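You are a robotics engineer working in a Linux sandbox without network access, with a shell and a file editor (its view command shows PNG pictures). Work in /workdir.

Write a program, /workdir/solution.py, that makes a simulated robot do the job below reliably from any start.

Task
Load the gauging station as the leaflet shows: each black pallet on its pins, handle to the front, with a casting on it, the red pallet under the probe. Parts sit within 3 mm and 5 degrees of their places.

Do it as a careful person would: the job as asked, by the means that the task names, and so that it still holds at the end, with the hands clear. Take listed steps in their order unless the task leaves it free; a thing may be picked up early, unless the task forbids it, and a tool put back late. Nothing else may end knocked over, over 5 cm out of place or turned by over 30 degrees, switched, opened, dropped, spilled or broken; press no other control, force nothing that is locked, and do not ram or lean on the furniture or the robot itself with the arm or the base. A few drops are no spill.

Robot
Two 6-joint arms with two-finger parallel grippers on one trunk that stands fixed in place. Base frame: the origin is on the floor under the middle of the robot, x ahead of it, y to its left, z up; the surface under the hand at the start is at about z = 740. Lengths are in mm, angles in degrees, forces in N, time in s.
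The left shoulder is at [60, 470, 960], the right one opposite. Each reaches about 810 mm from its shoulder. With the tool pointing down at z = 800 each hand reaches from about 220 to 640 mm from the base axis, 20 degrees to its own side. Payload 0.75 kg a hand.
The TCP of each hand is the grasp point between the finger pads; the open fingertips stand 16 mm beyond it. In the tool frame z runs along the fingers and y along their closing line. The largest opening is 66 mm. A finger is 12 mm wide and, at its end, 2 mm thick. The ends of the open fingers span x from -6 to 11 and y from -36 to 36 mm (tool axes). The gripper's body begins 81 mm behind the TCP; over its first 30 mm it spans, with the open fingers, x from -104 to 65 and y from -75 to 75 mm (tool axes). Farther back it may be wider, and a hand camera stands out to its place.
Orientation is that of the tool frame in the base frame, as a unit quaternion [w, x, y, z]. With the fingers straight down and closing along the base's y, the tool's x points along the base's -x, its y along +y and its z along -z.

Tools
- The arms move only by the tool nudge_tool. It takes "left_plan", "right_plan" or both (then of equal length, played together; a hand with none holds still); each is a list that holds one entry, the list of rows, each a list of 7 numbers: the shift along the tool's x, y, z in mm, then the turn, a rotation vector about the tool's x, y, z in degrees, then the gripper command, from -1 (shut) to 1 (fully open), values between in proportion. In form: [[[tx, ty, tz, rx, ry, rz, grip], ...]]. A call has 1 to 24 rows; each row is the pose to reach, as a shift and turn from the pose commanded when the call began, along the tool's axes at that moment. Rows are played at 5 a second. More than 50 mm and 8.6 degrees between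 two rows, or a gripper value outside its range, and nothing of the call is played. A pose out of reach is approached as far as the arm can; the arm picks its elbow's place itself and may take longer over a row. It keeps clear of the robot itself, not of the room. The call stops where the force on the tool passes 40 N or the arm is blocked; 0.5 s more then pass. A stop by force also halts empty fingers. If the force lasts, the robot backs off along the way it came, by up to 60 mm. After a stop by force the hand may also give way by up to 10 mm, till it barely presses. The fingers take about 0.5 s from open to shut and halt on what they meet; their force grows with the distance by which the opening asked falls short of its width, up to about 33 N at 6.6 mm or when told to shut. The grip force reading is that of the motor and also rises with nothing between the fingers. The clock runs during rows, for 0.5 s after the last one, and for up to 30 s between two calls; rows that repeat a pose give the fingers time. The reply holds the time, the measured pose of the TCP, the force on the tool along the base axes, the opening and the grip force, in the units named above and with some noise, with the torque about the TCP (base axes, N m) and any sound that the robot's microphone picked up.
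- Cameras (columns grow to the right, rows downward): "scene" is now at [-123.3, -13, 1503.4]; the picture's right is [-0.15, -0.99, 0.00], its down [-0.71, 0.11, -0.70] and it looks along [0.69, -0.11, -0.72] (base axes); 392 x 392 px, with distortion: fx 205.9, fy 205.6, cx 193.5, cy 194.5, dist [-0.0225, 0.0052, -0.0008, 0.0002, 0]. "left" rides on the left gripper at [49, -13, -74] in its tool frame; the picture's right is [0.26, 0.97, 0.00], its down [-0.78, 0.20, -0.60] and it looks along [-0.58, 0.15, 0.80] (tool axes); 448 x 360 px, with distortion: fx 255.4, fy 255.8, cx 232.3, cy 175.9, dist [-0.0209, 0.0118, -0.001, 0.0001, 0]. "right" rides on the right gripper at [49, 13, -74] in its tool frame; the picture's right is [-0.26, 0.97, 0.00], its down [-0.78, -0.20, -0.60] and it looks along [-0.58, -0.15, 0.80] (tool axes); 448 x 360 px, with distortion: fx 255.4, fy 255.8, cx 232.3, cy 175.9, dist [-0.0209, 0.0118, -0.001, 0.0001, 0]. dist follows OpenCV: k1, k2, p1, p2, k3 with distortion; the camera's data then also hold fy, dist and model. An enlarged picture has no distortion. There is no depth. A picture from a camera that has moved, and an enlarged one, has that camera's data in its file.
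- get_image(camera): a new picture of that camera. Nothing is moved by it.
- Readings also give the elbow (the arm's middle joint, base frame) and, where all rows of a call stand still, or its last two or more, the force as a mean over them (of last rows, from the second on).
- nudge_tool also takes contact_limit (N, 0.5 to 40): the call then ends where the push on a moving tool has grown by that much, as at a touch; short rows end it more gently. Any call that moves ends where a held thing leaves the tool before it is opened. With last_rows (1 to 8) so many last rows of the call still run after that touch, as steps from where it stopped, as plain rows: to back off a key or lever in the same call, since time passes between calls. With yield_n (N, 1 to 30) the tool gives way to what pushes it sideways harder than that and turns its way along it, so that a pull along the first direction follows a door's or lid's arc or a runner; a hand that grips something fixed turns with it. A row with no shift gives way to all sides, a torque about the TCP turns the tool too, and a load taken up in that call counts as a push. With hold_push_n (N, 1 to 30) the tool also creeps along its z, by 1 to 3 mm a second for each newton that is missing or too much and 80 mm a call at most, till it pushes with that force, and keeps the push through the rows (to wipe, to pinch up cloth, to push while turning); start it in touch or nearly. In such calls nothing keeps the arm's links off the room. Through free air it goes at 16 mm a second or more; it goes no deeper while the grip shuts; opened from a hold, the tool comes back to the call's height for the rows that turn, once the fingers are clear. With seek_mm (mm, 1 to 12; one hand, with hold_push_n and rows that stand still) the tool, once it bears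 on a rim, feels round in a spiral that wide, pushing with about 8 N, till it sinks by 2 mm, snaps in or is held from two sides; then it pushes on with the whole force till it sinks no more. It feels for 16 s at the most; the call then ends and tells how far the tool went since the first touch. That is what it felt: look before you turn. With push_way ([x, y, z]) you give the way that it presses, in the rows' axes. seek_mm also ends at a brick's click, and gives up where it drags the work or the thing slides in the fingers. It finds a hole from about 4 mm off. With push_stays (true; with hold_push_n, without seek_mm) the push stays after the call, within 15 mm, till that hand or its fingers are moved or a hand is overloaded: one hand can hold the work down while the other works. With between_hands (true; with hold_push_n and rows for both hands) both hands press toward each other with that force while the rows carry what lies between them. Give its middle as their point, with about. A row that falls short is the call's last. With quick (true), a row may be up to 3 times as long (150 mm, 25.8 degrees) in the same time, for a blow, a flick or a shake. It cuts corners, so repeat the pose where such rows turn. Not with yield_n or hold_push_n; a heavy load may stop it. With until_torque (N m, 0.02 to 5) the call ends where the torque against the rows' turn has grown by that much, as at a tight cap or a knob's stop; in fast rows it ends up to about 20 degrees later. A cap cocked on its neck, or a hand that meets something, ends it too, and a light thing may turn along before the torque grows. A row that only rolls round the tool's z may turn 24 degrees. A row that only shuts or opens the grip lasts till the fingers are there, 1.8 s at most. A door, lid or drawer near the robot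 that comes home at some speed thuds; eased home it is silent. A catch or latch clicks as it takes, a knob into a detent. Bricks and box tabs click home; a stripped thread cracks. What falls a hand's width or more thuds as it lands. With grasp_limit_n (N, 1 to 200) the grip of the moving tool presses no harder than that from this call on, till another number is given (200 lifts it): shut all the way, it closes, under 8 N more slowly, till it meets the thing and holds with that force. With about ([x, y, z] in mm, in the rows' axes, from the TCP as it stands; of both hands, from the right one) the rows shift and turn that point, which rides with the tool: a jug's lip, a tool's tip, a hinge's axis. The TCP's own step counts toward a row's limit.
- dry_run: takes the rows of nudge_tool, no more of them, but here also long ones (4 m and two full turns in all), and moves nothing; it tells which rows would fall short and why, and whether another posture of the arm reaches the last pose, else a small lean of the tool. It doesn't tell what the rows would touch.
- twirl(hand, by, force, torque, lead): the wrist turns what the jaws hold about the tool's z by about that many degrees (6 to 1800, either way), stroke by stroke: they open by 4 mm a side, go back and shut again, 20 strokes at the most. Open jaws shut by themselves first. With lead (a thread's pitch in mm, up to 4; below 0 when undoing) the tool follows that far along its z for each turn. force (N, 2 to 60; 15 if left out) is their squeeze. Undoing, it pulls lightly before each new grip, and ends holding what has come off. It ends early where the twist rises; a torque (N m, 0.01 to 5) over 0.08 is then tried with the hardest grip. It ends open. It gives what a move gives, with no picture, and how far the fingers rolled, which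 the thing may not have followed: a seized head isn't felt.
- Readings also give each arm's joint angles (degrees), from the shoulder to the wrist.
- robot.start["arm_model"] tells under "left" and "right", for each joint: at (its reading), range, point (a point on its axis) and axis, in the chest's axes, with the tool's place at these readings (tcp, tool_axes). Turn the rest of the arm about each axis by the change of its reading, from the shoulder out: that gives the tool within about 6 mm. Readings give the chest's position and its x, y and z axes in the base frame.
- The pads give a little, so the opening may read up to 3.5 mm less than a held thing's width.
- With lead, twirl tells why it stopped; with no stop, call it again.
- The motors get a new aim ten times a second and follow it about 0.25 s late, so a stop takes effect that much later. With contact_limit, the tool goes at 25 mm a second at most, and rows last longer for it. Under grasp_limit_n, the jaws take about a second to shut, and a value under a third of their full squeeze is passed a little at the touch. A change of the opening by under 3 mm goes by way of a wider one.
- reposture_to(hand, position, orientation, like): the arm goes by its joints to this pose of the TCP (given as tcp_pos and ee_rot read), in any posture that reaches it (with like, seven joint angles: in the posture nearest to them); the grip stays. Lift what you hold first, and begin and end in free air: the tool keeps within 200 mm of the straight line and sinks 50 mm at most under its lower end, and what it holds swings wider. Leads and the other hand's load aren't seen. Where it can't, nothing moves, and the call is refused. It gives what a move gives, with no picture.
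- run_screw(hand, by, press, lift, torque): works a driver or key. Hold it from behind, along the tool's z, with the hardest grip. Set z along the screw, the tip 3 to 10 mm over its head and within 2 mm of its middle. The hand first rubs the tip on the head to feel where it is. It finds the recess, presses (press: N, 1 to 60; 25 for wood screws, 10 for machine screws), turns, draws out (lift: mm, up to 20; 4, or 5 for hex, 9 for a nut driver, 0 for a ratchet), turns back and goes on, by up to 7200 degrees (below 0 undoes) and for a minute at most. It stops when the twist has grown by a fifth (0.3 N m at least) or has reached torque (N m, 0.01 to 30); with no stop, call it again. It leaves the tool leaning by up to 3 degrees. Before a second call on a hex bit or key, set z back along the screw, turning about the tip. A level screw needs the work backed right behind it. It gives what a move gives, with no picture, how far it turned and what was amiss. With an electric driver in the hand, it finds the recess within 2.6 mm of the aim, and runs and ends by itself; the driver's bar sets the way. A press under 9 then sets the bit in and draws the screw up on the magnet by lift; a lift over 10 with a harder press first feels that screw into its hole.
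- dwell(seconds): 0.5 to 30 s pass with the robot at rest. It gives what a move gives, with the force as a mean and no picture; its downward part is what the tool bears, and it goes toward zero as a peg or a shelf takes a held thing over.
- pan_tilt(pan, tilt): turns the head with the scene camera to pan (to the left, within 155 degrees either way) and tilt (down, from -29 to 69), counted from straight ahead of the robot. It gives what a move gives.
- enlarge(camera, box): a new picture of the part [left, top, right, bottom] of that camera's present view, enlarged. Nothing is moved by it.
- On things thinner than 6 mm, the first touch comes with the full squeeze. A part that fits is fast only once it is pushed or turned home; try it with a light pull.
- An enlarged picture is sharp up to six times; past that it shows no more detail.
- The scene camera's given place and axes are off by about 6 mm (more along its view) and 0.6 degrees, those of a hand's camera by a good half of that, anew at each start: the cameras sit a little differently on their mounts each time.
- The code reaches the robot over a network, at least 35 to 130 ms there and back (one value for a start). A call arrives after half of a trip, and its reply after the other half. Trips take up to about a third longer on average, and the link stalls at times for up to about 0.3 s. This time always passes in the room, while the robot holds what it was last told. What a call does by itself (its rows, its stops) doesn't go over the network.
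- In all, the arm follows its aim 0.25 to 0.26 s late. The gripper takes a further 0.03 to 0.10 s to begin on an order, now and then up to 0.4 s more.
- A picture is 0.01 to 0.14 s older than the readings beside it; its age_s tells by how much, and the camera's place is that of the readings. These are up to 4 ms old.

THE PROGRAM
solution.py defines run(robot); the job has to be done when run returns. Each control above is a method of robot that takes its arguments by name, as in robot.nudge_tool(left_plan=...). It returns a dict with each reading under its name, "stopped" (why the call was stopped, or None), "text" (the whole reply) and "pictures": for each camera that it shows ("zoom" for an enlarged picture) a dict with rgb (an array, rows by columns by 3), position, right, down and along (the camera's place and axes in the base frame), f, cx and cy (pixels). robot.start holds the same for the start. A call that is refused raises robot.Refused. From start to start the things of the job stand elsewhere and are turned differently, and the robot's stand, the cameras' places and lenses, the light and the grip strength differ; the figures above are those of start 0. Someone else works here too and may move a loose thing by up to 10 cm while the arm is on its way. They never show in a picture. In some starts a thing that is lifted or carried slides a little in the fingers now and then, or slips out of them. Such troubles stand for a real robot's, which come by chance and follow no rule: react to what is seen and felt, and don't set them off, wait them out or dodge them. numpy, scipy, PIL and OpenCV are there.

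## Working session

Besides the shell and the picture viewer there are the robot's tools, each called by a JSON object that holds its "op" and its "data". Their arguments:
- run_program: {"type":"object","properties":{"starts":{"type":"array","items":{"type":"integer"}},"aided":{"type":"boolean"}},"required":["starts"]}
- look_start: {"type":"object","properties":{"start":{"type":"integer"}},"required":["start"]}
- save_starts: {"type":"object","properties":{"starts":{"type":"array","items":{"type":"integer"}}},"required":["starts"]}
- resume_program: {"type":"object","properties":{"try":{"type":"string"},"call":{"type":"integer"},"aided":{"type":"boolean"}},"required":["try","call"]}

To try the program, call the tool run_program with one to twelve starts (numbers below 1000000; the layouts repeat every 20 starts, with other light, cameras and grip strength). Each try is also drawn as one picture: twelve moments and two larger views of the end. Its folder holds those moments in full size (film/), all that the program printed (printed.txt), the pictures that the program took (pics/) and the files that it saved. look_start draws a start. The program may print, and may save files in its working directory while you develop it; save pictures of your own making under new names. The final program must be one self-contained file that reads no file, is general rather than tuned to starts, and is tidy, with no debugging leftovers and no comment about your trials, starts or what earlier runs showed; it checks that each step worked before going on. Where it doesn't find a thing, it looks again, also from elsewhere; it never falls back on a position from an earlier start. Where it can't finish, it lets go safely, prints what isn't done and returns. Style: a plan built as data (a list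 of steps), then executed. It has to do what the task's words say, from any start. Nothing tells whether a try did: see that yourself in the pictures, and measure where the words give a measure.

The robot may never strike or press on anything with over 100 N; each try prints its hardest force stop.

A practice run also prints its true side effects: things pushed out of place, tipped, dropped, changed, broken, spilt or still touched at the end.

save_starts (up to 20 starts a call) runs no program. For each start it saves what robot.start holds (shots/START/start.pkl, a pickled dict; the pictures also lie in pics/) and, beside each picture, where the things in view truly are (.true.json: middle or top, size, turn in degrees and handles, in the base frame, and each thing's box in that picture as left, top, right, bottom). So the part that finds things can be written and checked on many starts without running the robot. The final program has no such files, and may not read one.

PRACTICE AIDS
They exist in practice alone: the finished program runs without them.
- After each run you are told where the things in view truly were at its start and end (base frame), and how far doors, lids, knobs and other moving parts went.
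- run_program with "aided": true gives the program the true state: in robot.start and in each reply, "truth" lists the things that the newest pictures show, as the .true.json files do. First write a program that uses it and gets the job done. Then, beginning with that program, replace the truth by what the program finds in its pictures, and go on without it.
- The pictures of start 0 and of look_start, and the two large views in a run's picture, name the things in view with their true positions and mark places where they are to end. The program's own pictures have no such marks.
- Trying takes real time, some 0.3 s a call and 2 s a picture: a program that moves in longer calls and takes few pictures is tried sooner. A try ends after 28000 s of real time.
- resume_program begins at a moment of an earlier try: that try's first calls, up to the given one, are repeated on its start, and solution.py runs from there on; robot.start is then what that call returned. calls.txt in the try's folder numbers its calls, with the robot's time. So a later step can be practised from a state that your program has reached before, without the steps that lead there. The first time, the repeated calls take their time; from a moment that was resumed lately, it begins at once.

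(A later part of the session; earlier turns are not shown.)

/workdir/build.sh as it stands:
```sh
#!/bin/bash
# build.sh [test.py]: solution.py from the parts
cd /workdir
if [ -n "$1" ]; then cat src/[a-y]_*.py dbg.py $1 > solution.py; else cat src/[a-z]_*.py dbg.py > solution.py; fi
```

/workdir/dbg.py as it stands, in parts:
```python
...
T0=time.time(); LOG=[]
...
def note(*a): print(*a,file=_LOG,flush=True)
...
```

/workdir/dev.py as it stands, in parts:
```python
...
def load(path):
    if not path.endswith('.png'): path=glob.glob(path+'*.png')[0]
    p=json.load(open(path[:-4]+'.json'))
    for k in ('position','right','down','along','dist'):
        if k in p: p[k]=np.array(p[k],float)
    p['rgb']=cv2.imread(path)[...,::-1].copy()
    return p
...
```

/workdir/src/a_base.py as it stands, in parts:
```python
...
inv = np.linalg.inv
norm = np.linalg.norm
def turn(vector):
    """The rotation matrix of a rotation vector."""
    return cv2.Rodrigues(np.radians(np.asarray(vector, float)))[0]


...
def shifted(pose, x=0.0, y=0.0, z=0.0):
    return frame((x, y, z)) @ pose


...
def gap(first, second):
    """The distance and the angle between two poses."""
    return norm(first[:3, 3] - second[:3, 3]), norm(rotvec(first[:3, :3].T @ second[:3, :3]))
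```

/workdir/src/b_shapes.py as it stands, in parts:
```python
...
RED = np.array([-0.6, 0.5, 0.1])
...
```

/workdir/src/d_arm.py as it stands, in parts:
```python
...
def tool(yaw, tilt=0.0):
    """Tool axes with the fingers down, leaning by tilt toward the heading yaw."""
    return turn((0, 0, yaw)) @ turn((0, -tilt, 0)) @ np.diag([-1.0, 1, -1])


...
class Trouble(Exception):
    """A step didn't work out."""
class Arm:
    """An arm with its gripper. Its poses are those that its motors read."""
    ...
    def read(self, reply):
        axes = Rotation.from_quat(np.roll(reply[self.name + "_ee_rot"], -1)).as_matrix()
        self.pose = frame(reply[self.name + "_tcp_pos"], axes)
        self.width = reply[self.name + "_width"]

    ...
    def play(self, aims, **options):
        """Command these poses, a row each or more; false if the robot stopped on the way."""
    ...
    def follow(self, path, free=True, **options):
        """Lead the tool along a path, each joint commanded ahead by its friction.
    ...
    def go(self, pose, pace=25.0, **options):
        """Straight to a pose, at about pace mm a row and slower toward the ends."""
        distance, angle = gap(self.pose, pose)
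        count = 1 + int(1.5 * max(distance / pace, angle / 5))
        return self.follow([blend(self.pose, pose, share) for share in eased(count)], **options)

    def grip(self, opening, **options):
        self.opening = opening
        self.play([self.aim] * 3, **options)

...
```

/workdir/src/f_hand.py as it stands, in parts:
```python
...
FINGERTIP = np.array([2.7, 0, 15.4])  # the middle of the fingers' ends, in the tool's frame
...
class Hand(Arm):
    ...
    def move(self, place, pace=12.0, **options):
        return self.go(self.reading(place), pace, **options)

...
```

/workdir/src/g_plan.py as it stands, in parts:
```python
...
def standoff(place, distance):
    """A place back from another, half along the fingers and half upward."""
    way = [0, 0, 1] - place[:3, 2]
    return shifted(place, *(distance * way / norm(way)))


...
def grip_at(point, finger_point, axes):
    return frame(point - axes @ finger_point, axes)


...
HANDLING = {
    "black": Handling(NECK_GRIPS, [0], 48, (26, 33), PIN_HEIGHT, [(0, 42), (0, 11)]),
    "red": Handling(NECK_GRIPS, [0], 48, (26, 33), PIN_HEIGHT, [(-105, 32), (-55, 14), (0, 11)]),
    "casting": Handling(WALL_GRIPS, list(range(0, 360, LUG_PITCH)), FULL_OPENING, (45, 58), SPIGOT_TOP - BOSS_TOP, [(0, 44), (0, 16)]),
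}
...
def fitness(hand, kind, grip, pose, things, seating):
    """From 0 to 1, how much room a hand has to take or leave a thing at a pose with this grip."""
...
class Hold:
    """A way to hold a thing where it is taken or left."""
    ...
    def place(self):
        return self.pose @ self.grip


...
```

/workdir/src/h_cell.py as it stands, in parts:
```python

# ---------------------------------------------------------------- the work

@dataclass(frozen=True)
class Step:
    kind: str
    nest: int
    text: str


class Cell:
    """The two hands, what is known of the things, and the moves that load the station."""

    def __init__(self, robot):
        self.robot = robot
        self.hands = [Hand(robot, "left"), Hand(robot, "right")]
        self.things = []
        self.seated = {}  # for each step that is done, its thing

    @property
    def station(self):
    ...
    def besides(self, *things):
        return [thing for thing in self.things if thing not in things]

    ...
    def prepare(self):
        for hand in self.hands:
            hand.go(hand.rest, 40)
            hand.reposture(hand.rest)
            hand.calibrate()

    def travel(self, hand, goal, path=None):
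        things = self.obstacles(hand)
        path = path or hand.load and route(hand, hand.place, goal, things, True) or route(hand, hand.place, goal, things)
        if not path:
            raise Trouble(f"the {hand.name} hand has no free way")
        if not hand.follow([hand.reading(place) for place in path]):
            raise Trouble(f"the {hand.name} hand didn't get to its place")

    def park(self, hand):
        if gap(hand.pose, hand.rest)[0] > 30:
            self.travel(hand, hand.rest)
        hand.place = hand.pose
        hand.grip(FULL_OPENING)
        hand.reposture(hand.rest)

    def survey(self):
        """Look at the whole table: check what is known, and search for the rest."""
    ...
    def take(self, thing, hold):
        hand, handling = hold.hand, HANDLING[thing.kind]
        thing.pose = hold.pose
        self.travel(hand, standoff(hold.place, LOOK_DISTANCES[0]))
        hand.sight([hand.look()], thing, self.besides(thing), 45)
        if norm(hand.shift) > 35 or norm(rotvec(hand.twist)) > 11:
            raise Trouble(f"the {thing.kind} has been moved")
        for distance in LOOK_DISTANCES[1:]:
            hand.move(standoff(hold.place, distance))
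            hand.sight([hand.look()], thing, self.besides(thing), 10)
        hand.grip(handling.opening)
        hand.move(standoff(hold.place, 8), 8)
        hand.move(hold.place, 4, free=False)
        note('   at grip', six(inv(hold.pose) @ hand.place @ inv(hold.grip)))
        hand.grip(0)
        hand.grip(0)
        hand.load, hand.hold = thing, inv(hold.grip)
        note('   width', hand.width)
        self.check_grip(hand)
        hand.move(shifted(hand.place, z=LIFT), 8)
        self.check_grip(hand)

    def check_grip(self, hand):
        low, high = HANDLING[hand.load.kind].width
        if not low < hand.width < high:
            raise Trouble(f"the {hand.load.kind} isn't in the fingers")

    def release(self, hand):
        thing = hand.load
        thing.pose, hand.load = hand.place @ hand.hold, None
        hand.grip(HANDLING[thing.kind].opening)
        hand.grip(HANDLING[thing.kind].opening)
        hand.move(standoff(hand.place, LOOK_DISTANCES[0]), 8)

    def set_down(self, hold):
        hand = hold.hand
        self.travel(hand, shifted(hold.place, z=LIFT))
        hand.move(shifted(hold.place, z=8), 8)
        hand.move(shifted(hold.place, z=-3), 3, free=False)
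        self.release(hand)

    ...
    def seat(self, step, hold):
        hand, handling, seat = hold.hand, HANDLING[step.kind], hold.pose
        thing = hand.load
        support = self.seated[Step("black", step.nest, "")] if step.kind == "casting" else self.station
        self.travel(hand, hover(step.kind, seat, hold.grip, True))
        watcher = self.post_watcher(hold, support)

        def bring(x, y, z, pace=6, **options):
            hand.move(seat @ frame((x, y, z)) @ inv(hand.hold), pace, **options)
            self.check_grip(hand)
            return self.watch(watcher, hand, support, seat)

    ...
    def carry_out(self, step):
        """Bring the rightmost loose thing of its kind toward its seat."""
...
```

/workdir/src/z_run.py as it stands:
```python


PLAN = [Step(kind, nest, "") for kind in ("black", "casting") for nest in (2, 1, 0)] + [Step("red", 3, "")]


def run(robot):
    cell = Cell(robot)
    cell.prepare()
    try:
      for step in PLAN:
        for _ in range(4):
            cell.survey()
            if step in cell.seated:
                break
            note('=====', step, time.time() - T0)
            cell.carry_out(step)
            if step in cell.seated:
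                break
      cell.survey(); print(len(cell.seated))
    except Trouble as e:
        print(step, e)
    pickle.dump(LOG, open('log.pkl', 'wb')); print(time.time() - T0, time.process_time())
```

{"op": "resume_program", "data": {"try": "022_start13", "call": 22, "aided": true}}

```text
start 13: the program crashed; ended at 47 s after 1 calls; force stops 0; side effects: pl pallet is still touched; picture: runs/023_start13/film.png
truly, at the start (base frame, mm): small pallet middle [264.0, 312.0, 757.0], turned -161.0 degrees; small casting middle [272.0, 76.0, 754.0], turned -69.0 degrees; small pallet middle [409.0, 340.0, 757.0], turned 13.0 degrees; small casting middle [275.0, -19.0, 754.0], turned -52.0 degrees; small pallet middle [279.0, -334.0, 757.0], turned 10.0 degrees; small casting middle [286.0, -113.0, 754.0], turned -35.0 degrees; small master pallet middle [448.0, -413.0, 759.0], turned -106.0 degrees; casting tray middle [275.0, -19.0, 747.0], turned -86.0 degrees
truly, at the end (base frame, mm): small pallet middle [264.0, 312.0, 757.0], turned -161.0 degrees; small casting middle [272.0, 76.0, 754.0], turned -69.0 degrees; small pallet middle [409.0, 340.0, 757.0], turned 13.0 degrees; small casting middle [275.0, -19.0, 754.0], turned -52.0 degrees; small pallet middle [280.0, -334.0, 757.0], turned 11.0 degrees; small casting middle [286.0, -113.0, 754.0], turned -35.0 degrees; small master pallet middle [448.0, -413.0, 759.0], turned -106.0 degrees; casting tray middle [275.0, -19.0, 747.0], turned -86.0 degrees
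Traceback (most recent call last):
  File "solution.py", line 1356, in run
    show('start')
    ~~~~^^^^^^^^^
  File "solution.py", line 1352, in show
    r=robot.get_image(camera='scene'); h.read(r)
                                       ~~~~~~^^^
  File "solution.py", line 513, in read
    axes = Rotation.from_quat(np.roll(reply[self.name + "_ee_rot"], -1)).as_matrix()
                                      ~~~~~^^^^^^^^^^^^^^^^^^^^^^^
KeyError: 'right_ee_rot'
```

```bash
cd /workdir && cat > t30.py <<'EOF'
def run(robot):
    h=Arm(robot,'right'); h.opening=0
    def show(tag):
        d=robot.dwell(seconds=1); h.read(d)
        r=robot.get_image(camera='scene')
        t=[t for t in r['truth'] if t['name']=='small pallet']
        t=min(t,key=lambda t:np.linalg.norm(np.array(t['centre'])[:2]-h.pose[:2,3]))
        print(tag,d['clock'],h.pose[:3,3],h.width,d['right_finger_force'],d['right_force'],t['centre'],t['tilt'],t['foot_top_z'])
    show('start')
    h.go(shifted(h.pose,z=38),8); show('lifted')
    for k in range(7):
        show('dwell')
    robot.get_image(camera='right')
EOF
./build.sh t30.py
```

```text
(no output)
```

{"op": "resume_program", "data": {"try": "022_start13", "call": 22, "aided": true}}

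```text
start 13: the program ran to its end; ended at 65 s after 20 calls; force stops 0; side effects: pl pallet is still touched; picture: runs/024_start13/film.png
truly, at the start (base frame, mm): small pallet middle [264.0, 312.0, 757.0], turned -161.0 degrees; small casting middle [272.0, 76.0, 754.0], turned -69.0 degrees; small pallet middle [409.0, 340.0, 757.0], turned 13.0 degrees; small casting middle [275.0, -19.0, 754.0], turned -52.0 degrees; small pallet middle [279.0, -334.0, 757.0], turned 10.0 degrees; small casting middle [286.0, -113.0, 754.0], turned -35.0 degrees; small master pallet middle [448.0, -413.0, 759.0], turned -106.0 degrees; casting tray middle [275.0, -19.0, 747.0], turned -86.0 degrees
truly, at the end (base frame, mm): small pallet middle [264.0, 312.0, 757.0], turned -161.0 degrees; small casting middle [272.0, 76.0, 754.0], turned -69.0 degrees; small pallet middle [409.0, 340.0, 757.0], turned 13.0 degrees; small casting middle [275.0, -19.0, 754.0], turned -52.0 degrees; small pallet middle [281.0, -335.0, 795.0], turned 11.0 degrees; small casting middle [286.0, -113.0, 754.0], turned -35.0 degrees; small master pallet middle [448.0, -413.0, 759.0], turned -106.0 degrees; casting tray middle [275.0, -19.0, 747.0], turned -86.0 degrees
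start 48.8 [ 284.6 -359.8  775.8] 29.5 32.7 [-0.2, -1.0, 1.9] [280.0, -334.0, 757.0] 0 [740.0, 774.0]
lifted 53.6 [ 285.2 -360.   813.8] 29.5 33.0 [1.7, -0.4, -5.9] [281.0, -335.0, 795.0] 1 [777.0, 813.0]
dwell 55.3 [ 285.1 -360.   813.8] 29.5 33.3 [1.1, 0.4, -5.5] [281.0, -335.0, 795.0] 1 [777.0, 813.0]
dwell 57.0 [ 285.  -360.   813.8] 29.5 33.0 [1.0, -0.2, -5.7] [281.0, -335.0, 795.0] 1 [777.0, 813.0]
dwell 58.6 [ 284.9 -360.   813.9] 29.5 33.1 [1.6, 0.6, -5.3] [281.0, -335.0, 795.0] 1 [777.0, 813.0]
dwell 60.2 [ 284.9 -360.   813.9] 29.5 32.9 [1.6, 0.7, -6.2] [281.0, -335.0, 795.0] 1 [777.0, 813.0]
dwell 61.9 [ 284.9 -360.   813.9] 29.5 33.4 [0.7, 0.5, -5.3] [281.0, -335.0, 795.0] 1 [777.0, 813.0]
dwell 63.5 [ 284.9 -359.9  814. ] 29.5 32.9 [1.7, -0.9, -6.1] [281.0, -335.0, 795.0] 1 [777.0, 813.0]
dwell 65.2 [ 284.9 -359.9  814.1] 29.5 33.0 [1.1, 0.1, -5.2] [281.0, -335.0, 795.0] 1 [777.0, 813.0]
```

```bash
cd /workdir && cat > t30.py <<'EOF'
def run(robot):
    h=Arm(robot,'right'); h.opening=0
    def show(tag):
        r=robot.get_image(camera='scene')
        t=[t for t in r['truth'] if t['name']=='small pallet']
        t=min(t,key=lambda t:np.linalg.norm(np.array(t['centre'])[:2]-h.pose[:2,3]))
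        print(tag,h.pose[:3,3],h.width,t['centre'],t['tilt'],t['foot_top_z'])
    h.go(shifted(h.pose,z=38),8); show('lifted')
    for k in range(4):
        h.go(shifted(h.pose,z=30),20); show('up')
    for k in range(3):
        h.go(shifted(h.pose,y=50),20); show('y')
    h.go(shifted(h.pose,y=-150),40); show('y')
    h.go(shifted(h.pose,z=-100),40); show('z')
    h.go(shifted(h.pose,z=100),40); show('z')
EOF
./build.sh t30.py
```

```text
(no output)
```

{"op": "resume_program", "data": {"try": "022_start13", "call": 22, "aided": true}}

```text
start 13: the program ran to its end; ended at 72 s after 22 calls; force stops 0; side effects: none; picture: runs/025_start13/film.png
truly, at the start (base frame, mm): small pallet middle [264.0, 312.0, 757.0], turned -161.0 degrees; small casting middle [272.0, 76.0, 754.0], turned -69.0 degrees; small pallet middle [409.0, 340.0, 757.0], turned 13.0 degrees; small casting middle [275.0, -19.0, 754.0], turned -52.0 degrees; small pallet middle [279.0, -334.0, 757.0], turned 10.0 degrees; small casting middle [286.0, -113.0, 754.0], turned -35.0 degrees; small master pallet middle [448.0, -413.0, 759.0], turned -106.0 degrees; casting tray middle [275.0, -19.0, 747.0], turned -86.0 degrees
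truly, at the end (base frame, mm): small pallet middle [264.0, 312.0, 757.0], turned -161.0 degrees; small casting middle [272.0, 76.0, 754.0], turned -69.0 degrees; small pallet middle [409.0, 340.0, 757.0], turned 13.0 degrees; small casting middle [275.0, -19.0, 754.0], turned -52.0 degrees; small pallet middle [288.0, -338.0, 757.0], turned 13.0 degrees; small casting middle [286.0, -113.0, 754.0], turned -35.0 degrees; small master pallet middle [448.0, -413.0, 759.0], turned -106.0 degrees; casting tray middle [275.0, -19.0, 747.0], turned -86.0 degrees
lifted [ 285.1 -360.3  813. ] 29.5 [281.0, -335.0, 794.0] 1 [776.0, 813.0]
up [ 286.7 -359.8  845.1] 0.0 [288.0, -338.0, 757.0] 0 [740.0, 774.0]
The right arm was stopped: stopped in row 1 (right hand): the held thing left the tool; the commanded pose is now the measured one
up [ 286.4 -360.1  845. ] 0.0 [288.0, -338.0, 757.0] 0 [740.0, 774.0]
up [ 287.  -359.6  875.4] 0.0 [288.0, -338.0, 757.0] 0 [740.0, 774.0]
up [ 287.  -360.2  905.7] 0.0 [288.0, -338.0, 757.0] 0 [740.0, 774.0]
y [ 286.5 -311.   907.8] 0.0 [288.0, -338.0, 757.0] 0 [740.0, 774.0]
y [ 286.6 -261.5  906.7] 0.0 [288.0, -338.0, 757.0] 0 [740.0, 774.0]
y [ 286.3 -212.9  905.9] 0.0 [288.0, -338.0, 757.0] 0 [740.0, 774.0]
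y [ 285.7 -362.7  905.5] 0.0 [288.0, -338.0, 757.0] 0 [740.0, 774.0]
z [ 287.  -361.6  806. ] 0.0 [288.0, -338.0, 757.0] 0 [740.0, 774.0]
z [ 287.3 -360.9  906.7] 0.0 [288.0, -338.0, 757.0] 0 [740.0, 774.0]
```

```bash
cd /workdir && cat > t30.py <<'EOF'
def run(robot):
    h=Arm(robot,'right'); h.opening=0
    def show(tag):
        r=robot.get_image(camera='scene')
        t=[t for t in r['truth'] if t['name']=='small pallet']
        t=min(t,key=lambda t:np.linalg.norm(np.array(t['centre'])[:2]-h.pose[:2,3]))
        print(tag,h.pose[:3,3],h.width,t['centre'],t['tilt'],t['foot_top_z'])
    h.go(shifted(h.pose,z=38),8); show('lifted')
    for k in range(8):
        h.go(shifted(h.pose,z=5),2); show('up')
        if h.width<5: break
EOF
./build.sh t30.py
```

```text
(no output)
```

{"op": "resume_program", "data": {"try": "022_start13", "call": 22, "aided": true}}

```text
start 13: the program ran to its end; ended at 64 s after 14 calls; force stops 0; side effects: none; picture: runs/026_start13/film.png
truly, at the start (base frame, mm): small pallet middle [264.0, 312.0, 757.0], turned -161.0 degrees; small casting middle [272.0, 76.0, 754.0], turned -69.0 degrees; small pallet middle [409.0, 340.0, 757.0], turned 13.0 degrees; small casting middle [275.0, -19.0, 754.0], turned -52.0 degrees; small pallet middle [279.0, -334.0, 757.0], turned 10.0 degrees; small casting middle [286.0, -113.0, 754.0], turned -35.0 degrees; small master pallet middle [448.0, -413.0, 759.0], turned -106.0 degrees; casting tray middle [275.0, -19.0, 747.0], turned -86.0 degrees
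truly, at the end (base frame, mm): small pallet middle [264.0, 312.0, 757.0], turned -161.0 degrees; small casting middle [272.0, 76.0, 754.0], turned -69.0 degrees; small pallet middle [409.0, 340.0, 757.0], turned 13.0 degrees; small casting middle [275.0, -19.0, 754.0], turned -52.0 degrees; small pallet middle [302.0, -347.0, 757.0], turned 32.0 degrees; small casting middle [286.0, -113.0, 754.0], turned -35.0 degrees; small master pallet middle [448.0, -413.0, 759.0], turned -106.0 degrees; casting tray middle [275.0, -19.0, 747.0], turned -86.0 degrees
lifted [ 285.2 -360.1  813.3] 29.5 [281.0, -335.0, 795.0] 1 [777.0, 813.0]
up [ 286.  -360.   818.6] 29.5 [281.0, -335.0, 800.0] 1 [781.0, 818.0]
up [ 286.1 -360.3  822.7] 29.5 [282.0, -335.0, 804.0] 1 [786.0, 822.0]
up [ 285.9 -360.5  827.9] 29.5 [282.0, -335.0, 809.0] 1 [791.0, 828.0]
up [ 285.6 -360.9  833.2] 29.5 [281.0, -336.0, 815.0] 1 [796.0, 833.0]
up [ 285.4 -361.1  838.1] 29.5 [281.0, -336.0, 820.0] 1 [801.0, 839.0]
The right arm was stopped: stopped in row 8 (right hand): the held thing left the tool; the commanded pose is now the measured one
up [ 286.9 -360.8  844.9] 0.0 [302.0, -347.0, 757.0] 0 [740.0, 774.0]
```

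```bash
cd /workdir
python3 - <<'EOF'
import re
s=open('src/h_cell.py').read()
s=s.replace('''@dataclass(frozen=True)
class Step:
    kind: str
    nest: int
    text: str
''','''@dataclass(frozen=True)
class Step:
    """A thing of that kind is to sit in that nest."""
    kind: str
    nest: int

    def __str__(self):
        return f"{NAMES[self.kind]} {NEST_NAMES[self.nest]}"
''')
s=s.replace('''# ---------------------------------------------------------------- the work
''','''# ---------------------------------------------------------------- the work

NAMES = {"black": "a black pallet", "red": "the red pallet", "casting": "a casting"}
NEST_NAMES = ["in the left nest", "in the middle nest", "in the right nest", "under the probe"]

''')
s=s.replace('Step("black", step.nest, "")','Step("black", step.nest)')
s=s.replace('''        self.seated = {}  # for each step that is done, its thing
''','''        self.seated = {}  # for each step that is done, its thing
        self.taken = None  # the last hold taken, with the hand's reading there
''')
s=s.replace('''        hand.load, hand.hold = thing, inv(hold.grip)
        note('   width', hand.width)''','''        hand.load, hand.hold = thing, inv(hold.grip)
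        self.taken = hold, hand.pose
        note('   width', hand.width)''')
s=s.replace('''    def check_grip(self, hand):
        low, high = HANDLING[hand.load.kind].width
        if not low < hand.width < high:
            raise Trouble(f"the {hand.load.kind} isn't in the fingers")
''','''    def check_grip(self, hand):
        low, high = HANDLING[hand.load.kind].width
        if not low < hand.width < high:
            thing, hand.load = hand.load, None
            self.things.remove(thing)
            raise Trouble(f"the {thing.kind} isn't in the fingers")
''')
s=s.replace('''        if not hand.follow([hand.reading(place) for place in path]):
            raise''','''        arrived = hand.follow([hand.reading(place) for place in path])
        if hand.load:
            self.check_grip(hand)
        if not arrived:
            raise''')
s+='''
    def recover(self):
        """After a mishap: put back what is still held, and get both hands out of the way."""
        for hand in sorted(self.hands, key=lambda each: each.load is not None):
            if gap(hand.pose, hand.rest)[0] > 30:
                if hand.load:
                    hold, reading = self.taken
                    hand.move(shifted(hand.place, z=20), 6)
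                    hand.shift, hand.twist = hold.place[:3, 3] - reading[:3, 3], hold.place[:3, :3] @ reading[:3, :3].T
                    self.set_down(hold)
                else:
                    hand.grip(max(hand.width, 48))
                    hand.move(standoff(hand.place, 40), 8)
            self.park(hand)
'''
open('src/h_cell.py','w').write(s)
open('src/z_run.py','w').write('''

PLAN = [Step(kind, nest) for kind in ("black", "casting") for nest in (2, 1, 0)] + [Step("red", 3)]


def run(robot):
    cell = Cell(robot)
    cell.prepare()
    troubles = 0
    try:
      while troubles < 4:
        cell.survey()
        left = [step for step in PLAN if step not in cell.seated]
        if not left:
            break
        note('=====', left[0], round(time.time() - T0), 'call', robot.calls)
        try:
            cell.carry_out(left[0])
        except Trouble as trouble:
            print(left[0], trouble); note('TROUBLE', trouble)
            troubles += 1
            cell.recover()
    except Trouble as e:
        print('fatal', e)
    pickle.dump(LOG, open('log.pkl', 'wb')); print(len(cell.seated), 'seated', round(time.time() - T0), round(time.process_time()))
''')
open('dbg.py','a').write('''
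class _Counting:
    def __init__(self, robot): self._r=robot; self.calls=0; self.start=robot.start; self.Refused=robot.Refused
    def __getattr__(self, name):
        f=getattr(self._r,name)
        def g(**k):
            self.calls+=1
            return f(**k)
        return g
if 'run' in globals():
    _run=run
    def run(robot): return _run(_Counting(robot))
''')
EOF
./build.sh
```

```text
(no output)
```

{"op": "run_program", "data": {"starts": [13]}}

```text
start 13: the program ran to its end; ended at 531 s after 251 calls; force stops 1, the hardest at 43 N; side effects: none; picture: runs/027_start13/film.png
truly, at the start (base frame, mm): small pallet middle [264.0, 312.0, 757.0], turned -161.0 degrees; small casting middle [272.0, 76.0, 754.0], turned -69.0 degrees; small pallet middle [409.0, 340.0, 757.0], turned 13.0 degrees; small casting middle [275.0, -19.0, 754.0], turned -52.0 degrees; small pallet middle [279.0, -334.0, 757.0], turned 10.0 degrees; small casting middle [286.0, -113.0, 754.0], turned -35.0 degrees; small master pallet middle [448.0, -413.0, 759.0], turned -106.0 degrees; casting tray middle [275.0, -19.0, 747.0], turned -86.0 degrees
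truly, at the end (base frame, mm): small pallet middle [320.0, 55.0, 771.0], turned -111.0 degrees; small casting middle [226.0, 100.0, 754.0], turned -48.0 degrees; small pallet middle [409.0, 340.0, 757.0], turned 13.0 degrees; small casting middle [265.0, -17.0, 754.0], turned -48.0 degrees; small pallet middle [436.0, -65.0, 819.0], turned -89.0 degrees; small casting middle [282.0, -111.0, 754.0], turned -31.0 degrees; small master pallet middle [448.0, -413.0, 759.0], turned -106.0 degrees
a black pallet in the middle nest the right hand doesn't see the black
a black pallet in the middle nest the black doesn't go in
a black pallet in the middle nest the black doesn't go in
The left arm was stopped: stopped in row 9 (left hand): the held thing left the tool; the commanded pose is now the measured one
The left arm was stopped: stopped in row 7 (left hand): the force on the tool passed its limit at 43 N (the readings are from after the stop); the commanded pose is now the measured one
The left arm was stopped: stopped in row 14 (left hand): the held thing left the tool; the commanded pose is now the measured one
a black pallet in the middle nest the black isn't in the fingers
1 seated 438 70
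```

```bash
cd /workdir && cat runs/027_start13/dbg.txt | cut -c1-170 | grep -v '^check' | head -150
```

```text
left calibrate 1.0 [-1.91 -3.39 -1.28  0.11  0.06  0.03]
right calibrate 1.0 [ 1.55  1.23 -0.98 -0.05  0.08 -0.03]
1 survey 
===== a black pallet in the right nest 24 call 12
move black right 0.93 grip z [ 0.42  0.   -0.91] x -0.9 seat
2 right black 0.93/132
   off [ 0.89 -0.57  0.64  0.69 -0.3  -1.92]
   corr right q [   2.5   -2.4  141.9   33.4   49.3 -121.7] shift [ 0.43 -0.3  -0.31] twist [-0.17 -0.73  1.92]
3 right black 0.90/128
   off [-0.53  0.    0.01  0.11 -0.18 -0.02]
   corr right q [   4.9    8.   144.1   42.8   38.7 -129.9] shift [ 0.21  0.41 -0.13] twist [-0.33 -0.86  1.94]
   at grip [-0.14 -0.14 -0.53  0.26  0.01 -0.59]
   width 29.8
4 left station 0.89/157
   off [-2.17 -2.19  6.99 -0.6   2.71  3.69]
   corr left q [-26.7  49.4  52.  -53.1  81.4 -59.5] shift [-3.89 -1.93 -4.94] twist [ 0.59 -2.71 -3.69]
5 left black 0.83/89
   off [-4.64  3.89  0.73  0.49  7.64 -0.55]
6 left station 0.91/254
   off [-0.16  0.08  0.01 -0.07  0.02 -0.01]
   corr left q [-26.7  49.4  52.1 -53.1  81.4 -59.5] shift [-3.81 -2.22 -4.89] twist [ 0.66 -2.73 -3.68]
7 left black 0.81/88
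   off [ 0.25  0.01 -0.07  0.23 -0.32 -0.03]
   LOAD [-9.14  0.61 30.25 -0.41  8.69 -0.98] shift [1.   4.44 6.48] twist [0.53 6.42 1.19]
8 left black 0.80/80
   off [-2.14 -1.38 -4.48 -0.77  0.46  0.15]
   LOAD [-1.53 -0.36 40.61 -0.14  0.56 -0.24] shift [-0.87  3.49  2.39] twist [-0.24  6.89  1.31]
9 left black 0.81/110
   off [ 0.21  0.38 -0.29  0.18 -0.02  0.15]
   LOAD [-1.16  0.    7.94  0.14  0.29  0.04] shift [-0.67  3.62  2.08] twist [-0.07  6.87  1.47]
10 left black 0.77/102
   off [-0.29  0.41  0.14 -0.05  0.06  0.03]
   LOAD [-0.78 -0.25 10.78  0.14  0.24 -0.27] shift [-0.92  4.04  2.27] twist [-0.12  6.92  1.5 ]
11 left black 0.78/111
   off [ 0.26 -0.27 -0.43 -0.04  0.11 -0.05]
   LOAD [-0.15 -0.32 -0.05  0.1   0.24 -0.31] shift [-0.59  3.83  1.94] twist [-0.15  7.04  1.45]
12 left black 0.79/125
   off [ 0.32 -0.3  -0.43  0.26  0.06 -0.5 ]
   FINAL [ 0.32 -0.3  -0.43  0.26  0.06 -0.5 ]
13 survey 
===== a black pallet in the middle nest 117 call 58
move black left 0.64 grip z [ 0.   -0.14 -0.99] x -1.0 seat
14 left black 0.95/150
   off [ 3.77  2.89  0.86 -0.88 -0.65  5.67]
   corr left q [-29.1  -2.  135.5  -7.5  52.   47.2] shift [-0.78  1.49 -0.23] twist [ 0.9  -0.63 -5.67]
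15 left black 0.97/156
   off [-1.05  1.21 -0.04  0.35  0.26  0.23]
   corr left q [-28.7   6.8 139.1 -11.6  39.6  46.6] shift [-1.15  0.56 -0.4 ] twist [ 0.53 -0.4  -5.9 ]
   at grip [-0.12  0.34 -0.48  0.1  -0.06  0.08]
   width 31.1
16 right station 0.87/108
   off [-2.37  0.62  1.88  0.26  1.59 -1.09]
   corr right q [ 21.9  25.5  81.9  55.7  67.1 108.8] shift [-1.35  0.91 -0.55] twist [-0.26 -1.59  1.09]
17 right black 0.89/125
   off [-11.08  -2.61 -15.2   -5.95  20.47   1.33]
18 right station 0.93/189
   off [-0.04 -0.17 -0.29 -0.02  0.13  0.04]
   corr right q [ 21.9  25.5  81.9  55.7  67.1 108.8] shift [-1.98  0.99 -0.27] twist [-0.25 -1.72  1.05]
19 right black 0.88/135
   off [ 0.26  0.31 -0.04  0.11 -0.42 -0.13]
   LOAD [-25.02  -6.41  21.63  -5.27  21.74   1.4 ] shift [ 2.7   1.87 -3.58] twist [-6.29 19.32 -4.32]
20 right black 0.24/37
   off [-8.3  -9.17  0.42 -0.91  1.59  1.  ]
TROUBLE the right hand doesn't see the black
21 survey 
===== a black pallet in the middle nest 193 call 101
move black left 0.64 grip z [ 0.   -0.14 -0.99] x -1.0 seat
22 left black 0.97/156
   off [ 2.13  4.19 -0.95 -0.8  -0.18  5.8 ]
   corr left q [-28.7  -1.9 135.7  -7.8  51.7  47.3] shift [-1.52  0.69  1.17] twist [ 0.45 -0.75 -5.79]
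23 left black 0.98/155
   off [-1.57  1.47 -0.02  0.25  0.24  0.24]
   corr left q [-28.2   7.2 138.7 -11.9  39.6  46.3] shift [-2.05 -0.88  1.01] twist [ 0.13 -0.6  -6.03]
   at grip [ 0.5   0.55  0.09 -0.14 -0.26  0.08]
   width 31.1
24 right station 0.90/85
   off [-2.49  0.77  1.94  0.3   1.25 -1.12]
   corr right q [ 21.9  25.6  82.   55.9  67.2 108.8] shift [ 0.4   0.93 -0.61] twist [-0.3  -1.25  1.12]
25 right black 0.86/130
   off [ -3.96  -2.01 -10.36  -7.21  10.78   0.96]
26 right station 0.92/170
   off [-0.02 -0.17 -0.31 -0.04  0.42  0.05]
   corr right q [ 21.9  25.6  82.   55.9  67.2 108.8] shift [-1.57  0.9  -0.29] twist [-0.26 -1.67  1.07]
27 right black 0.93/138
   off [-0.4  -0.3   0.33  0.03 -0.63 -0.02]
   LOAD [-5.05  3.03 22.53 -6.12 10.81  1.14] shift [ 0.53  1.15 -2.36] twist [-7.54  9.14 -4.74]
28 right black 0.89/132
   off [ -5.39   2.05 -10.01   1.02  11.44   0.16]
   LOAD [-4.68  1.54 34.96  0.54 11.5   0.25] shift [ 3.12  2.36 -4.49] twist [-7.01 20.59 -3.83]
29 right black 0.82/125
   off [-3.3  -2.14 -4.23  1.55  7.29 -1.65]
   LOAD [-2.6  -3.03 11.15  0.97  7.37 -1.38] shift [ 4.8   0.37 -3.44] twist [-5.46 28.01 -4.83]
30 right black 0.74/112
   off [ 0.28 -1.81  0.87  0.14  0.04 -1.31]
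   LOAD [-0.94 -0.47  5.73  0.5   0.78 -1.16] shift [ 5.18 -0.54 -2.54] twist [-5.02 28.12 -6.08]
31 right black 0.76/115
   off [-0.83 -0.95 -1.95 -0.66  2.11 -0.46]
   LOAD [-2.19  0.61  7.87 -0.59  2.67 -0.4 ] shift [ 5.72 -0.73 -2.96] twist [-5.67 30.22 -6.6 ]
32 right black 0.76/116
   off [-1.31 -0.34 -1.87 -0.49  2.61  0.25]
   LOAD [-1.85  2.09  7.63 -0.09  2.9   0.23] shift [ 6.09 -0.95 -2.91] twist [-6.38 32.78 -6.34]
33 right black 0.78/119
   off [-1.39  0.2  -2.31  0.4   3.11 -0.16]
   LOAD [-1.73  1.42  7.88  0.45  3.5  -0.02] shift [ 6.72 -0.88 -2.91] twist [-6.14 35.92 -6.23]
34 right black 0.78/118
   off [-1.82 -1.04 -2.17  0.52  4.04 -0.59]
   LOAD [-1.74 -1.27  8.3   0.34  4.47 -0.26] shift [ 7.58 -1.83 -2.1 ] twist [-5.71 40.02 -6.45]
35 right black 0.78/119
   off [-1.71 -0.84 -2.89  0.22  4.06 -0.67]
   LOAD [-1.46 -0.2   8.31  0.16  4.44 -0.41] shift [ 8.54 -2.32 -2.02] twist [-5.53 44.12 -6.85]
36 right black 0.77/117
   off [-1.81 -1.16 -2.26 -0.06  3.53 -0.67]
   LOAD [-1.44  0.05  7.98 -0.06  3.83 -0.52] shift [ 9.05 -2.95 -1.69] twist [-5.57 47.67 -7.37]
37 right black 0.81/123
   off [-1.87 -0.75 -2.56  0.25  3.76 -0.64]
   LOAD [-1.46 -1.32  8.25  0.14  4.16 -0.47] shift [ 9.66 -3.39 -1.48] twist [-5.34 51.47 -7.73]
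38 right black 0.76/116
   off [-1.7  -1.02 -1.77 -0.04  3.51 -0.64]
   LOAD [-1.99 -1.98  8.7  -0.06  3.95 -0.34] shift [10.27 -3.91 -0.68] twist [-5.37 55.01 -8.23]
39 right black 0.79/121
   off [-1.74 -1.   -1.94  0.19  3.21 -0.39]
   LOAD [-2.2  -1.11  8.69 -0.06  3.6  -0.33] shift [10.63 -4.75 -0.24] twist [-5.26 58.24 -8.39]
TROUBLE the black doesn't go in
40 survey 
===== a black pallet in the middle nest 300 call 166
move black left 0.64 grip z [ 0.   -0.14 -0.99] x -1.0 seat
41 left black 0.96/151
   off [ 1.36  5.3  -3.72 -1.05  0.5   5.82]
   corr left q [-28.9  -2.1 135.4  -8.3  51.6  47.9] shift [-3.52  0.94  3.36] twist [-0.07 -1.27 -5.8 ]
42 left black 0.98/153
   off [-2.22  1.42 -0.29  0.39  0.21  0.29]
   corr left q [-28.4   7.7 137.7 -11.5  40.   45.9] shift [-3.6  -1.21  3.5 ] twist [-0.41 -0.98 -6.09]
   at grip [-0.3  -0.24  0.03 -0.13 -0.04  0.06]
   width 30.9
43 right station 0.83/85
   off [-2.42  0.58  2.32  0.29  1.33 -1.1 ]
   corr right q [ 22.   25.8  81.7  56.1  67.1 108.7] shift [-0.13  1.1  -0.97] twist [-0.29 -1.33  1.1 ]
44 right black 0.86/124
   off [ -6.45   0.29 -17.07  -6.31  14.61   1.09]
45 right station 0.89/162
   off [ 0.03 -0.24 -0.42 -0.06  0.31  0.04]
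   corr right q [ 22.   25.8  81.7  56.1  67.1 108.6] shift [-1.66  1.07 -0.62] twist [-0.24 -1.64  1.05]
46 right black 0.89/131
   off [-0.27  0.34  0.17  0.11 -0.46 -0.04]
   LOAD [-7.15  2.27 16.27 -5.5  14.35  1.25] shift [-0.34  3.22 -4.24] twist [-7.34 12.8  -4.69]
47 right black 0.87/124
   off [ -8.01  -0.13 -12.63   0.94  17.09  -0.09]
   LOAD [-10.4    2.24  28.33   1.12  17.55   0.04] shift [ 4.13  2.47 -5.74] twist [-7.09 29.89 -3.52]
48 right black 0.83/125
   off [-2.49 -3.76 -2.85  1.64  7.4  -2.41]
```

View /workdir/runs/027_start13/film.png

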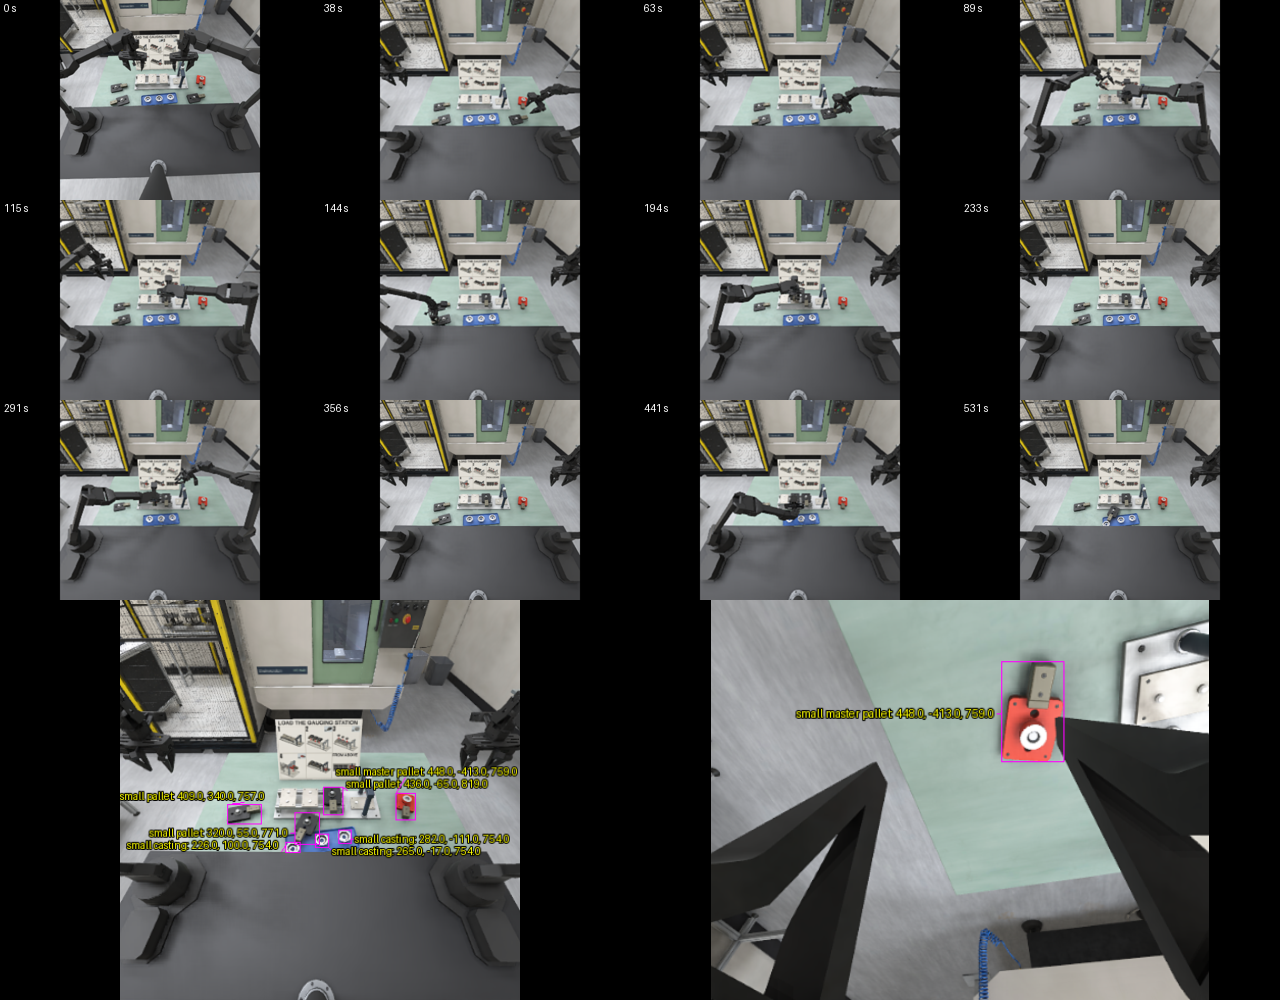

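```bash
cd /workdir && cat > t31.py <<'EOF'
def neck(flipped,tilt,x=-46,z=19):
    axes=(tool(180,-tilt) if flipped else tool(0,tilt))
    return grip_at([x,0,z+4.7*abs(np.sin(np.radians(tilt)))],FINGERTIP,axes)
def length(side,tilt,z=19.5,lean=0):
    return grip_at([-68.9,0,z+4.7*abs(np.sin(np.radians(tilt)))],FINGERTIP,turn((0,-lean,0))@tool(90*side,tilt))
def spigot(side,tilt):
    return grip_at([0,0,25+4.7*abs(np.sin(np.radians(tilt)))],FINGERTIP,tool(90*side,tilt))
def run(robot):
    cell=Cell(robot); cell.prepare(); cell.survey()
    def tilt(thing):
        r=robot.get_image(camera='scene')
        t=min([t for t in r['truth'] if 'pallet' in t['name']],key=lambda t:norm(np.array(t['centre'])[:2]-thing.pose[:2,3]))
        return t['tilt']
    global LIFT
    LIFT=28
    black=max([t for t in cell.things if t.kind=='black'],key=lambda t:t.pose[0,3]); red=[t for t in cell.things if t.kind=='red'][0]
    tests=[(black,'neck0',[neck(f,0) for f in (0,1)],48),(black,'neck25',[neck(f,s*25) for f in (0,1) for s in (1,-1)],48),
           (black,'length',[length(s,t) for s in (1,-1) for t in (0,20,-20)],66),(black,'spigot',[spigot(s,t) for s in (1,-1) for t in (0,20,-20)],40),
           (red,'neck0',[neck(f,0) for f in (0,1)],48),(red,'neck25',[neck(f,s*25) for f in (0,1) for s in (1,-1)],48),(red,'neck25 x-43',[neck(f,s*25,-43) for f in (0,1) for s in (1,-1)],48)]
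    for thing,name,grips,opening in tests:
        H=HANDLING[thing.kind]; H.opening=opening; H.width=(5,65)
        hs=[Hold(fitness(h,thing.kind,g,thing.pose,cell.besides(thing),False),h,g,thing.pose) for h in cell.hands for g in grips]
        hold=max(hs,key=lambda h:h.score); hand=hold.hand
        if hold.score<=0: print(name,'no room'); continue
        try:
            cell.take(thing,hold)
            out=[]; d=robot.dwell(seconds=1); F=d[hand.name+'_finger_force']; w=hand.width
            for limit in (200,28,24,20,16,12,8,5):
                hand.play([hand.aim]*5,grasp_limit_n=limit)
                out.append((limit,tilt(thing)))
                if out[-1][1]>7: break
            print(thing.kind,name,'z',hold.grip[:3,2],'w',w,'F',F,out)
            hand.move(shifted(hold.place,z=6),5); hand.move(shifted(hold.place,z=-1),3,free=False)
            hand.opening=opening; hand.play([hand.aim]*3,grasp_limit_n=200)
            cell.release(hand); thing.pose=hold.pose
        except Trouble as e:
            print(name,e); break
EOF
./build.sh t31.py
```

```text
(no output)
```

{"op": "run_program", "data": {"starts": [1,2], "aided": true}}

```text
start 1: the program ran to its end; ended at 307 s after 182 calls; force stops 0; side effects: none; picture: runs/028_start1/film.png
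truly, at the start (base frame, mm): small pallet middle [253.0, 131.0, 757.0], turned -163.0 degrees; small casting middle [268.0, -90.0, 754.0], turned -71.0 degrees; small pallet middle [423.0, 218.0, 757.0], turned 152.0 degrees; small casting middle [268.0, -185.0, 754.0], turned -54.0 degrees; small pallet middle [246.0, -444.0, 757.0], turned 1.0 degrees; small casting middle [276.0, -280.0, 754.0], turned -37.0 degrees; small master pallet middle [442.0, -527.0, 759.0], turned 63.0 degrees; casting tray middle [268.0, -185.0, 747.0], turned -88.0 degrees; leaflet middle [681.0, 61.0, 873.0], turned -81.0 degrees
truly, at the end (base frame, mm): small pallet middle [253.0, 131.0, 757.0], turned -163.0 degrees; small casting middle [268.0, -90.0, 754.0], turned -71.0 degrees; small pallet middle [422.0, 217.0, 757.0], turned 153.0 degrees; small casting middle [268.0, -185.0, 754.0], turned -54.0 degrees; small pallet middle [246.0, -444.0, 757.0], turned 1.0 degrees; small casting middle [276.0, -280.0, 754.0], turned -37.0 degrees; small master pallet middle [437.0, -528.0, 759.0], turned 64.0 degrees; leaflet middle [681.0, 61.0, 873.0], turned -81.0 degrees; casting tray middle [268.0, -185.0, 747.0], turned -88.0 degrees
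black neck0 z [ 0.  0. -1.] w 29.7 F 33.0 [(200, 2), (28, 2), (24, 12)]
black neck25 z [ 0.42  0.   -0.91] w 29.6 F 32.8 [(200, 2), (28, 2), (24, 13)]
black length z [ 0.  0. -1.] w 57.7 F 32.9 [(200, 1), (28, 1), (24, 1), (20, 1), (16, 1), (12, 1), (8, 8)]
black spigot z [ 0.  0. -1.] w 16.6 F 32.9 [(200, 0), (28, 0), (24, 0), (20, 0), (16, 0), (12, 1), (8, 2), (5, 2)]
red neck0 z [ 0.  0. -1.] w 30.1 F 33.2 [(200, 9)]
red neck25 z [ 0.42 -0.   -0.91] w 30.1 F 33.0 [(200, 12)]
red neck25 x-43 z [ 0.42 -0.   -0.91] w 30.0 F 33.0 [(200, 14)]

start 2: the program ran to its end; ended at 335 s after 205 calls; force stops 0; side effects: none; picture: runs/028_start2/film.png
truly, at the start (base frame, mm): small pallet middle [321.0, 175.0, 757.0], turned 177.0 degrees; small casting middle [325.0, -50.0, 754.0], turned -148.0 degrees; small pallet middle [510.0, 210.0, 757.0], turned 176.0 degrees; small casting middle [329.0, -160.0, 754.0], turned -52.0 degrees; small pallet middle [360.0, -468.0, 757.0], turned 29.0 degrees; small casting middle [340.0, -254.0, 754.0], turned -35.0 degrees; small master pallet middle [607.0, -471.0, 759.0], turned 80.0 degrees; casting tray middle [329.0, -160.0, 747.0], turned -86.0 degrees
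truly, at the end (base frame, mm): small pallet middle [321.0, 175.0, 757.0], turned 177.0 degrees; small casting middle [325.0, -50.0, 754.0], turned -148.0 degrees; small pallet middle [511.0, 209.0, 757.0], turned 177.0 degrees; small casting middle [329.0, -160.0, 754.0], turned -52.0 degrees; small pallet middle [360.0, -468.0, 757.0], turned 29.0 degrees; small casting middle [340.0, -254.0, 754.0], turned -35.0 degrees; small master pallet middle [603.0, -471.0, 759.0], turned 80.0 degrees; leaflet middle [765.0, -114.0, 873.0], turned -86.0 degrees; casting tray middle [329.0, -160.0, 747.0], turned -86.0 degrees
black neck0 z [ 0.  0. -1.] w 29.7 F 27.0 [(200, 2), (28, 2), (24, 2), (20, 10)]
black neck25 z [ 0.42  0.   -0.91] w 29.7 F 27.1 [(200, 2), (28, 2), (24, 2), (20, 10)]
black length z [ 0.  0. -1.] w 57.6 F 27.3 [(200, 1), (28, 1), (24, 1), (20, 1), (16, 1), (12, 1), (8, 4), (5, 8)]
The left arm was stopped: stopped in row 5 (left hand): the held thing left the tool; the commanded pose is now the measured one
black spigot z [ 0.    0.34 -0.94] w 16.7 F 27.0 [(200, 1), (28, 1), (24, 1), (20, 1), (16, 1), (12, 1), (8, 0), (5, 0)]
red neck0 z [ 0.  0. -1.] w 30.0 F 27.3 [(200, 2), (28, 3), (24, 3), (20, 4), (16, 4), (12, 4), (8, 5), (5, 5)]
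red neck25 z [-0.42  0.   -0.91] w 29.8 F 26.7 [(200, 10)]
red neck25 x-43 z [-0.42  0.   -0.91] w 29.6 F 27.1 [(200, 11)]
```

```bash
cd /workdir
grep -v '^check' runs/028_start2/dbg.txt | tail -26 | cut -c1-150; cat runs/028_start2/calls.txt | sed -n 125,205p | tr '\n' ';'; ls runs/028_start2/film
```

```text
   at grip [-0.45 -1.07 -0.59 -0.21 -0.07  0.03]
   width 16.7
10 right red 0.93/79
   off [  5.61 -25.76   0.22  -3.76   0.43  -4.84]
   corr right q [-2.  55.2 41.9  0.  83.9  8.3] shift [  5.19 -15.63   0.61] twist [-3.62  1.11  4.84]
11 right red 0.97/96
   off [-0.6  -0.18  0.99  0.07 -0.28 -0.54]
   corr right q [-1.9 55.1 51.7  3.8 73.  12.5] shift [  4.36 -15.31  -0.16] twist [-3.62  0.8   5.37]
   at grip [-1.92 -0.09  2.16 -0.03  0.22  0.07]
   width 30.0
12 right red 1.00/50
   off [ 5.46  2.31  0.57 -1.34 -0.88 -0.34]
   corr right q [ 1.2 30.3 89.1 -7.  34.8 22.6] shift [  8.84 -10.68  -0.32] twist [-5.13  0.24  5.68]
13 right red 0.97/89
   off [-0.15  0.94 -0.38  0.43  0.64 -0.39]
   corr right q [-0.1 37.7 88.7 -4.  29.6 20.2] shift [  9.47 -10.06  -0.31] twist [-4.57  0.74  6.09]
   at grip [ 0.78  1.43 -0.24  0.07 -0.2   0.22]
   width 29.8
14 right red 0.92/73
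   off [-0.14 -0.34 -0.25 -0.17 -0.1   0.28]
   corr right q [ 0.2 29.6 92.  -5.1 33.7 21.6] shift [  9.11 -10.09  -0.02] twist [-4.75  0.7   5.81]
15 right red 0.97/88
   off [ 0.03  0.9   0.27  0.04  0.06 -0.24]
   corr right q [-0.1 36.6 90.3 -5.5 28.1 21.8] shift [ 9.39 -9.13 -0.32] twist [-4.71  0.73  6.05]
   at grip [-0.04  0.17 -0.54 -0.12 -0.1   0.37]
   width 29.6
125 201.3 s nudge_tool;126 201.4 s get_image;127 204.0 s nudge_tool;128 207.3 s nudge_tool;129 208.7 s nudge_tool;130 209.8 s nudge_tool;131 211.0 s nudge_tool;132 215.4 s nudge_tool;133 220.9 s nudge_tool;134 226.1 s nudge_tool;135 226.2 s get_image;136 230.0 s nudge_tool;137 230.1 s get_image;138 231.6 s nudge_tool;139 233.7 s nudge_tool;140 236.5 s nudge_tool;141 237.9 s nudge_tool;142 239.0 s nudge_tool;143 241.6 s nudge_tool;144 243.2 s dwell;145 244.9 s nudge_tool;146 244.9 s get_image;147 246.6 s nudge_tool;148 246.6 s get_image;149 248.2 s nudge_tool;150 248.2 s get_image;151 249.8 s nudge_tool;152 249.8 s get_image;153 251.4 s nudge_tool;154 251.5 s get_image;155 253.0 s nudge_tool;156 253.1 s get_image;157 254.7 s nudge_tool;158 254.7 s get_image;159 256.3 s nudge_tool;160 256.3 s get_image;161 258.3 s nudge_tool;162 260.1 s nudge_tool;163 261.4 s nudge_tool;164 262.6 s nudge_tool;165 263.7 s nudge_tool;166 268.3 s nudge_tool;167 273.8 s nudge_tool;168 274.7 s nudge_tool;169 274.8 s get_image;170 277.9 s nudge_tool;171 277.9 s get_image;172 279.2 s nudge_tool;173 281.4 s nudge_tool;174 283.6 s nudge_tool;175 285.0 s nudge_tool;176 286.2 s nudge_tool;177 288.7 s nudge_tool;178 290.3 s dwell;179 291.9 s nudge_tool;180 291.9 s get_image;181 294.1 s nudge_tool;182 296.1 s nudge_tool;183 297.4 s nudge_tool;184 298.6 s nudge_tool;185 299.7 s nudge_tool;186 304.1 s nudge_tool;187 305.7 s nudge_tool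;188 305.8 s get_image;189 308.6 s nudge_tool;190 308.7 s get_image;191 310.0 s nudge_tool;192 312.1 s nudge_tool;193 314.3 s nudge_tool;194 315.7 s nudge_tool;195 316.8 s nudge_tool;196 319.4 s nudge_tool;197 321.0 s dwell;198 322.5 s nudge_tool;199 322.6 s get_image;200 324.8 s nudge_tool;201 326.5 s nudge_tool;202 327.7 s nudge_tool;203 328.9 s nudge_tool;204 330.0 s nudge_tool;205 334.6 s nudge_tool;00_0s.png
01_47s.png
02_77s.png
03_104s.png
04_147s.png
05_156s.png
06_196s.png
07_243s.png
08_250s.png
09_255s.png
10_292s.png
11_335s.png
```

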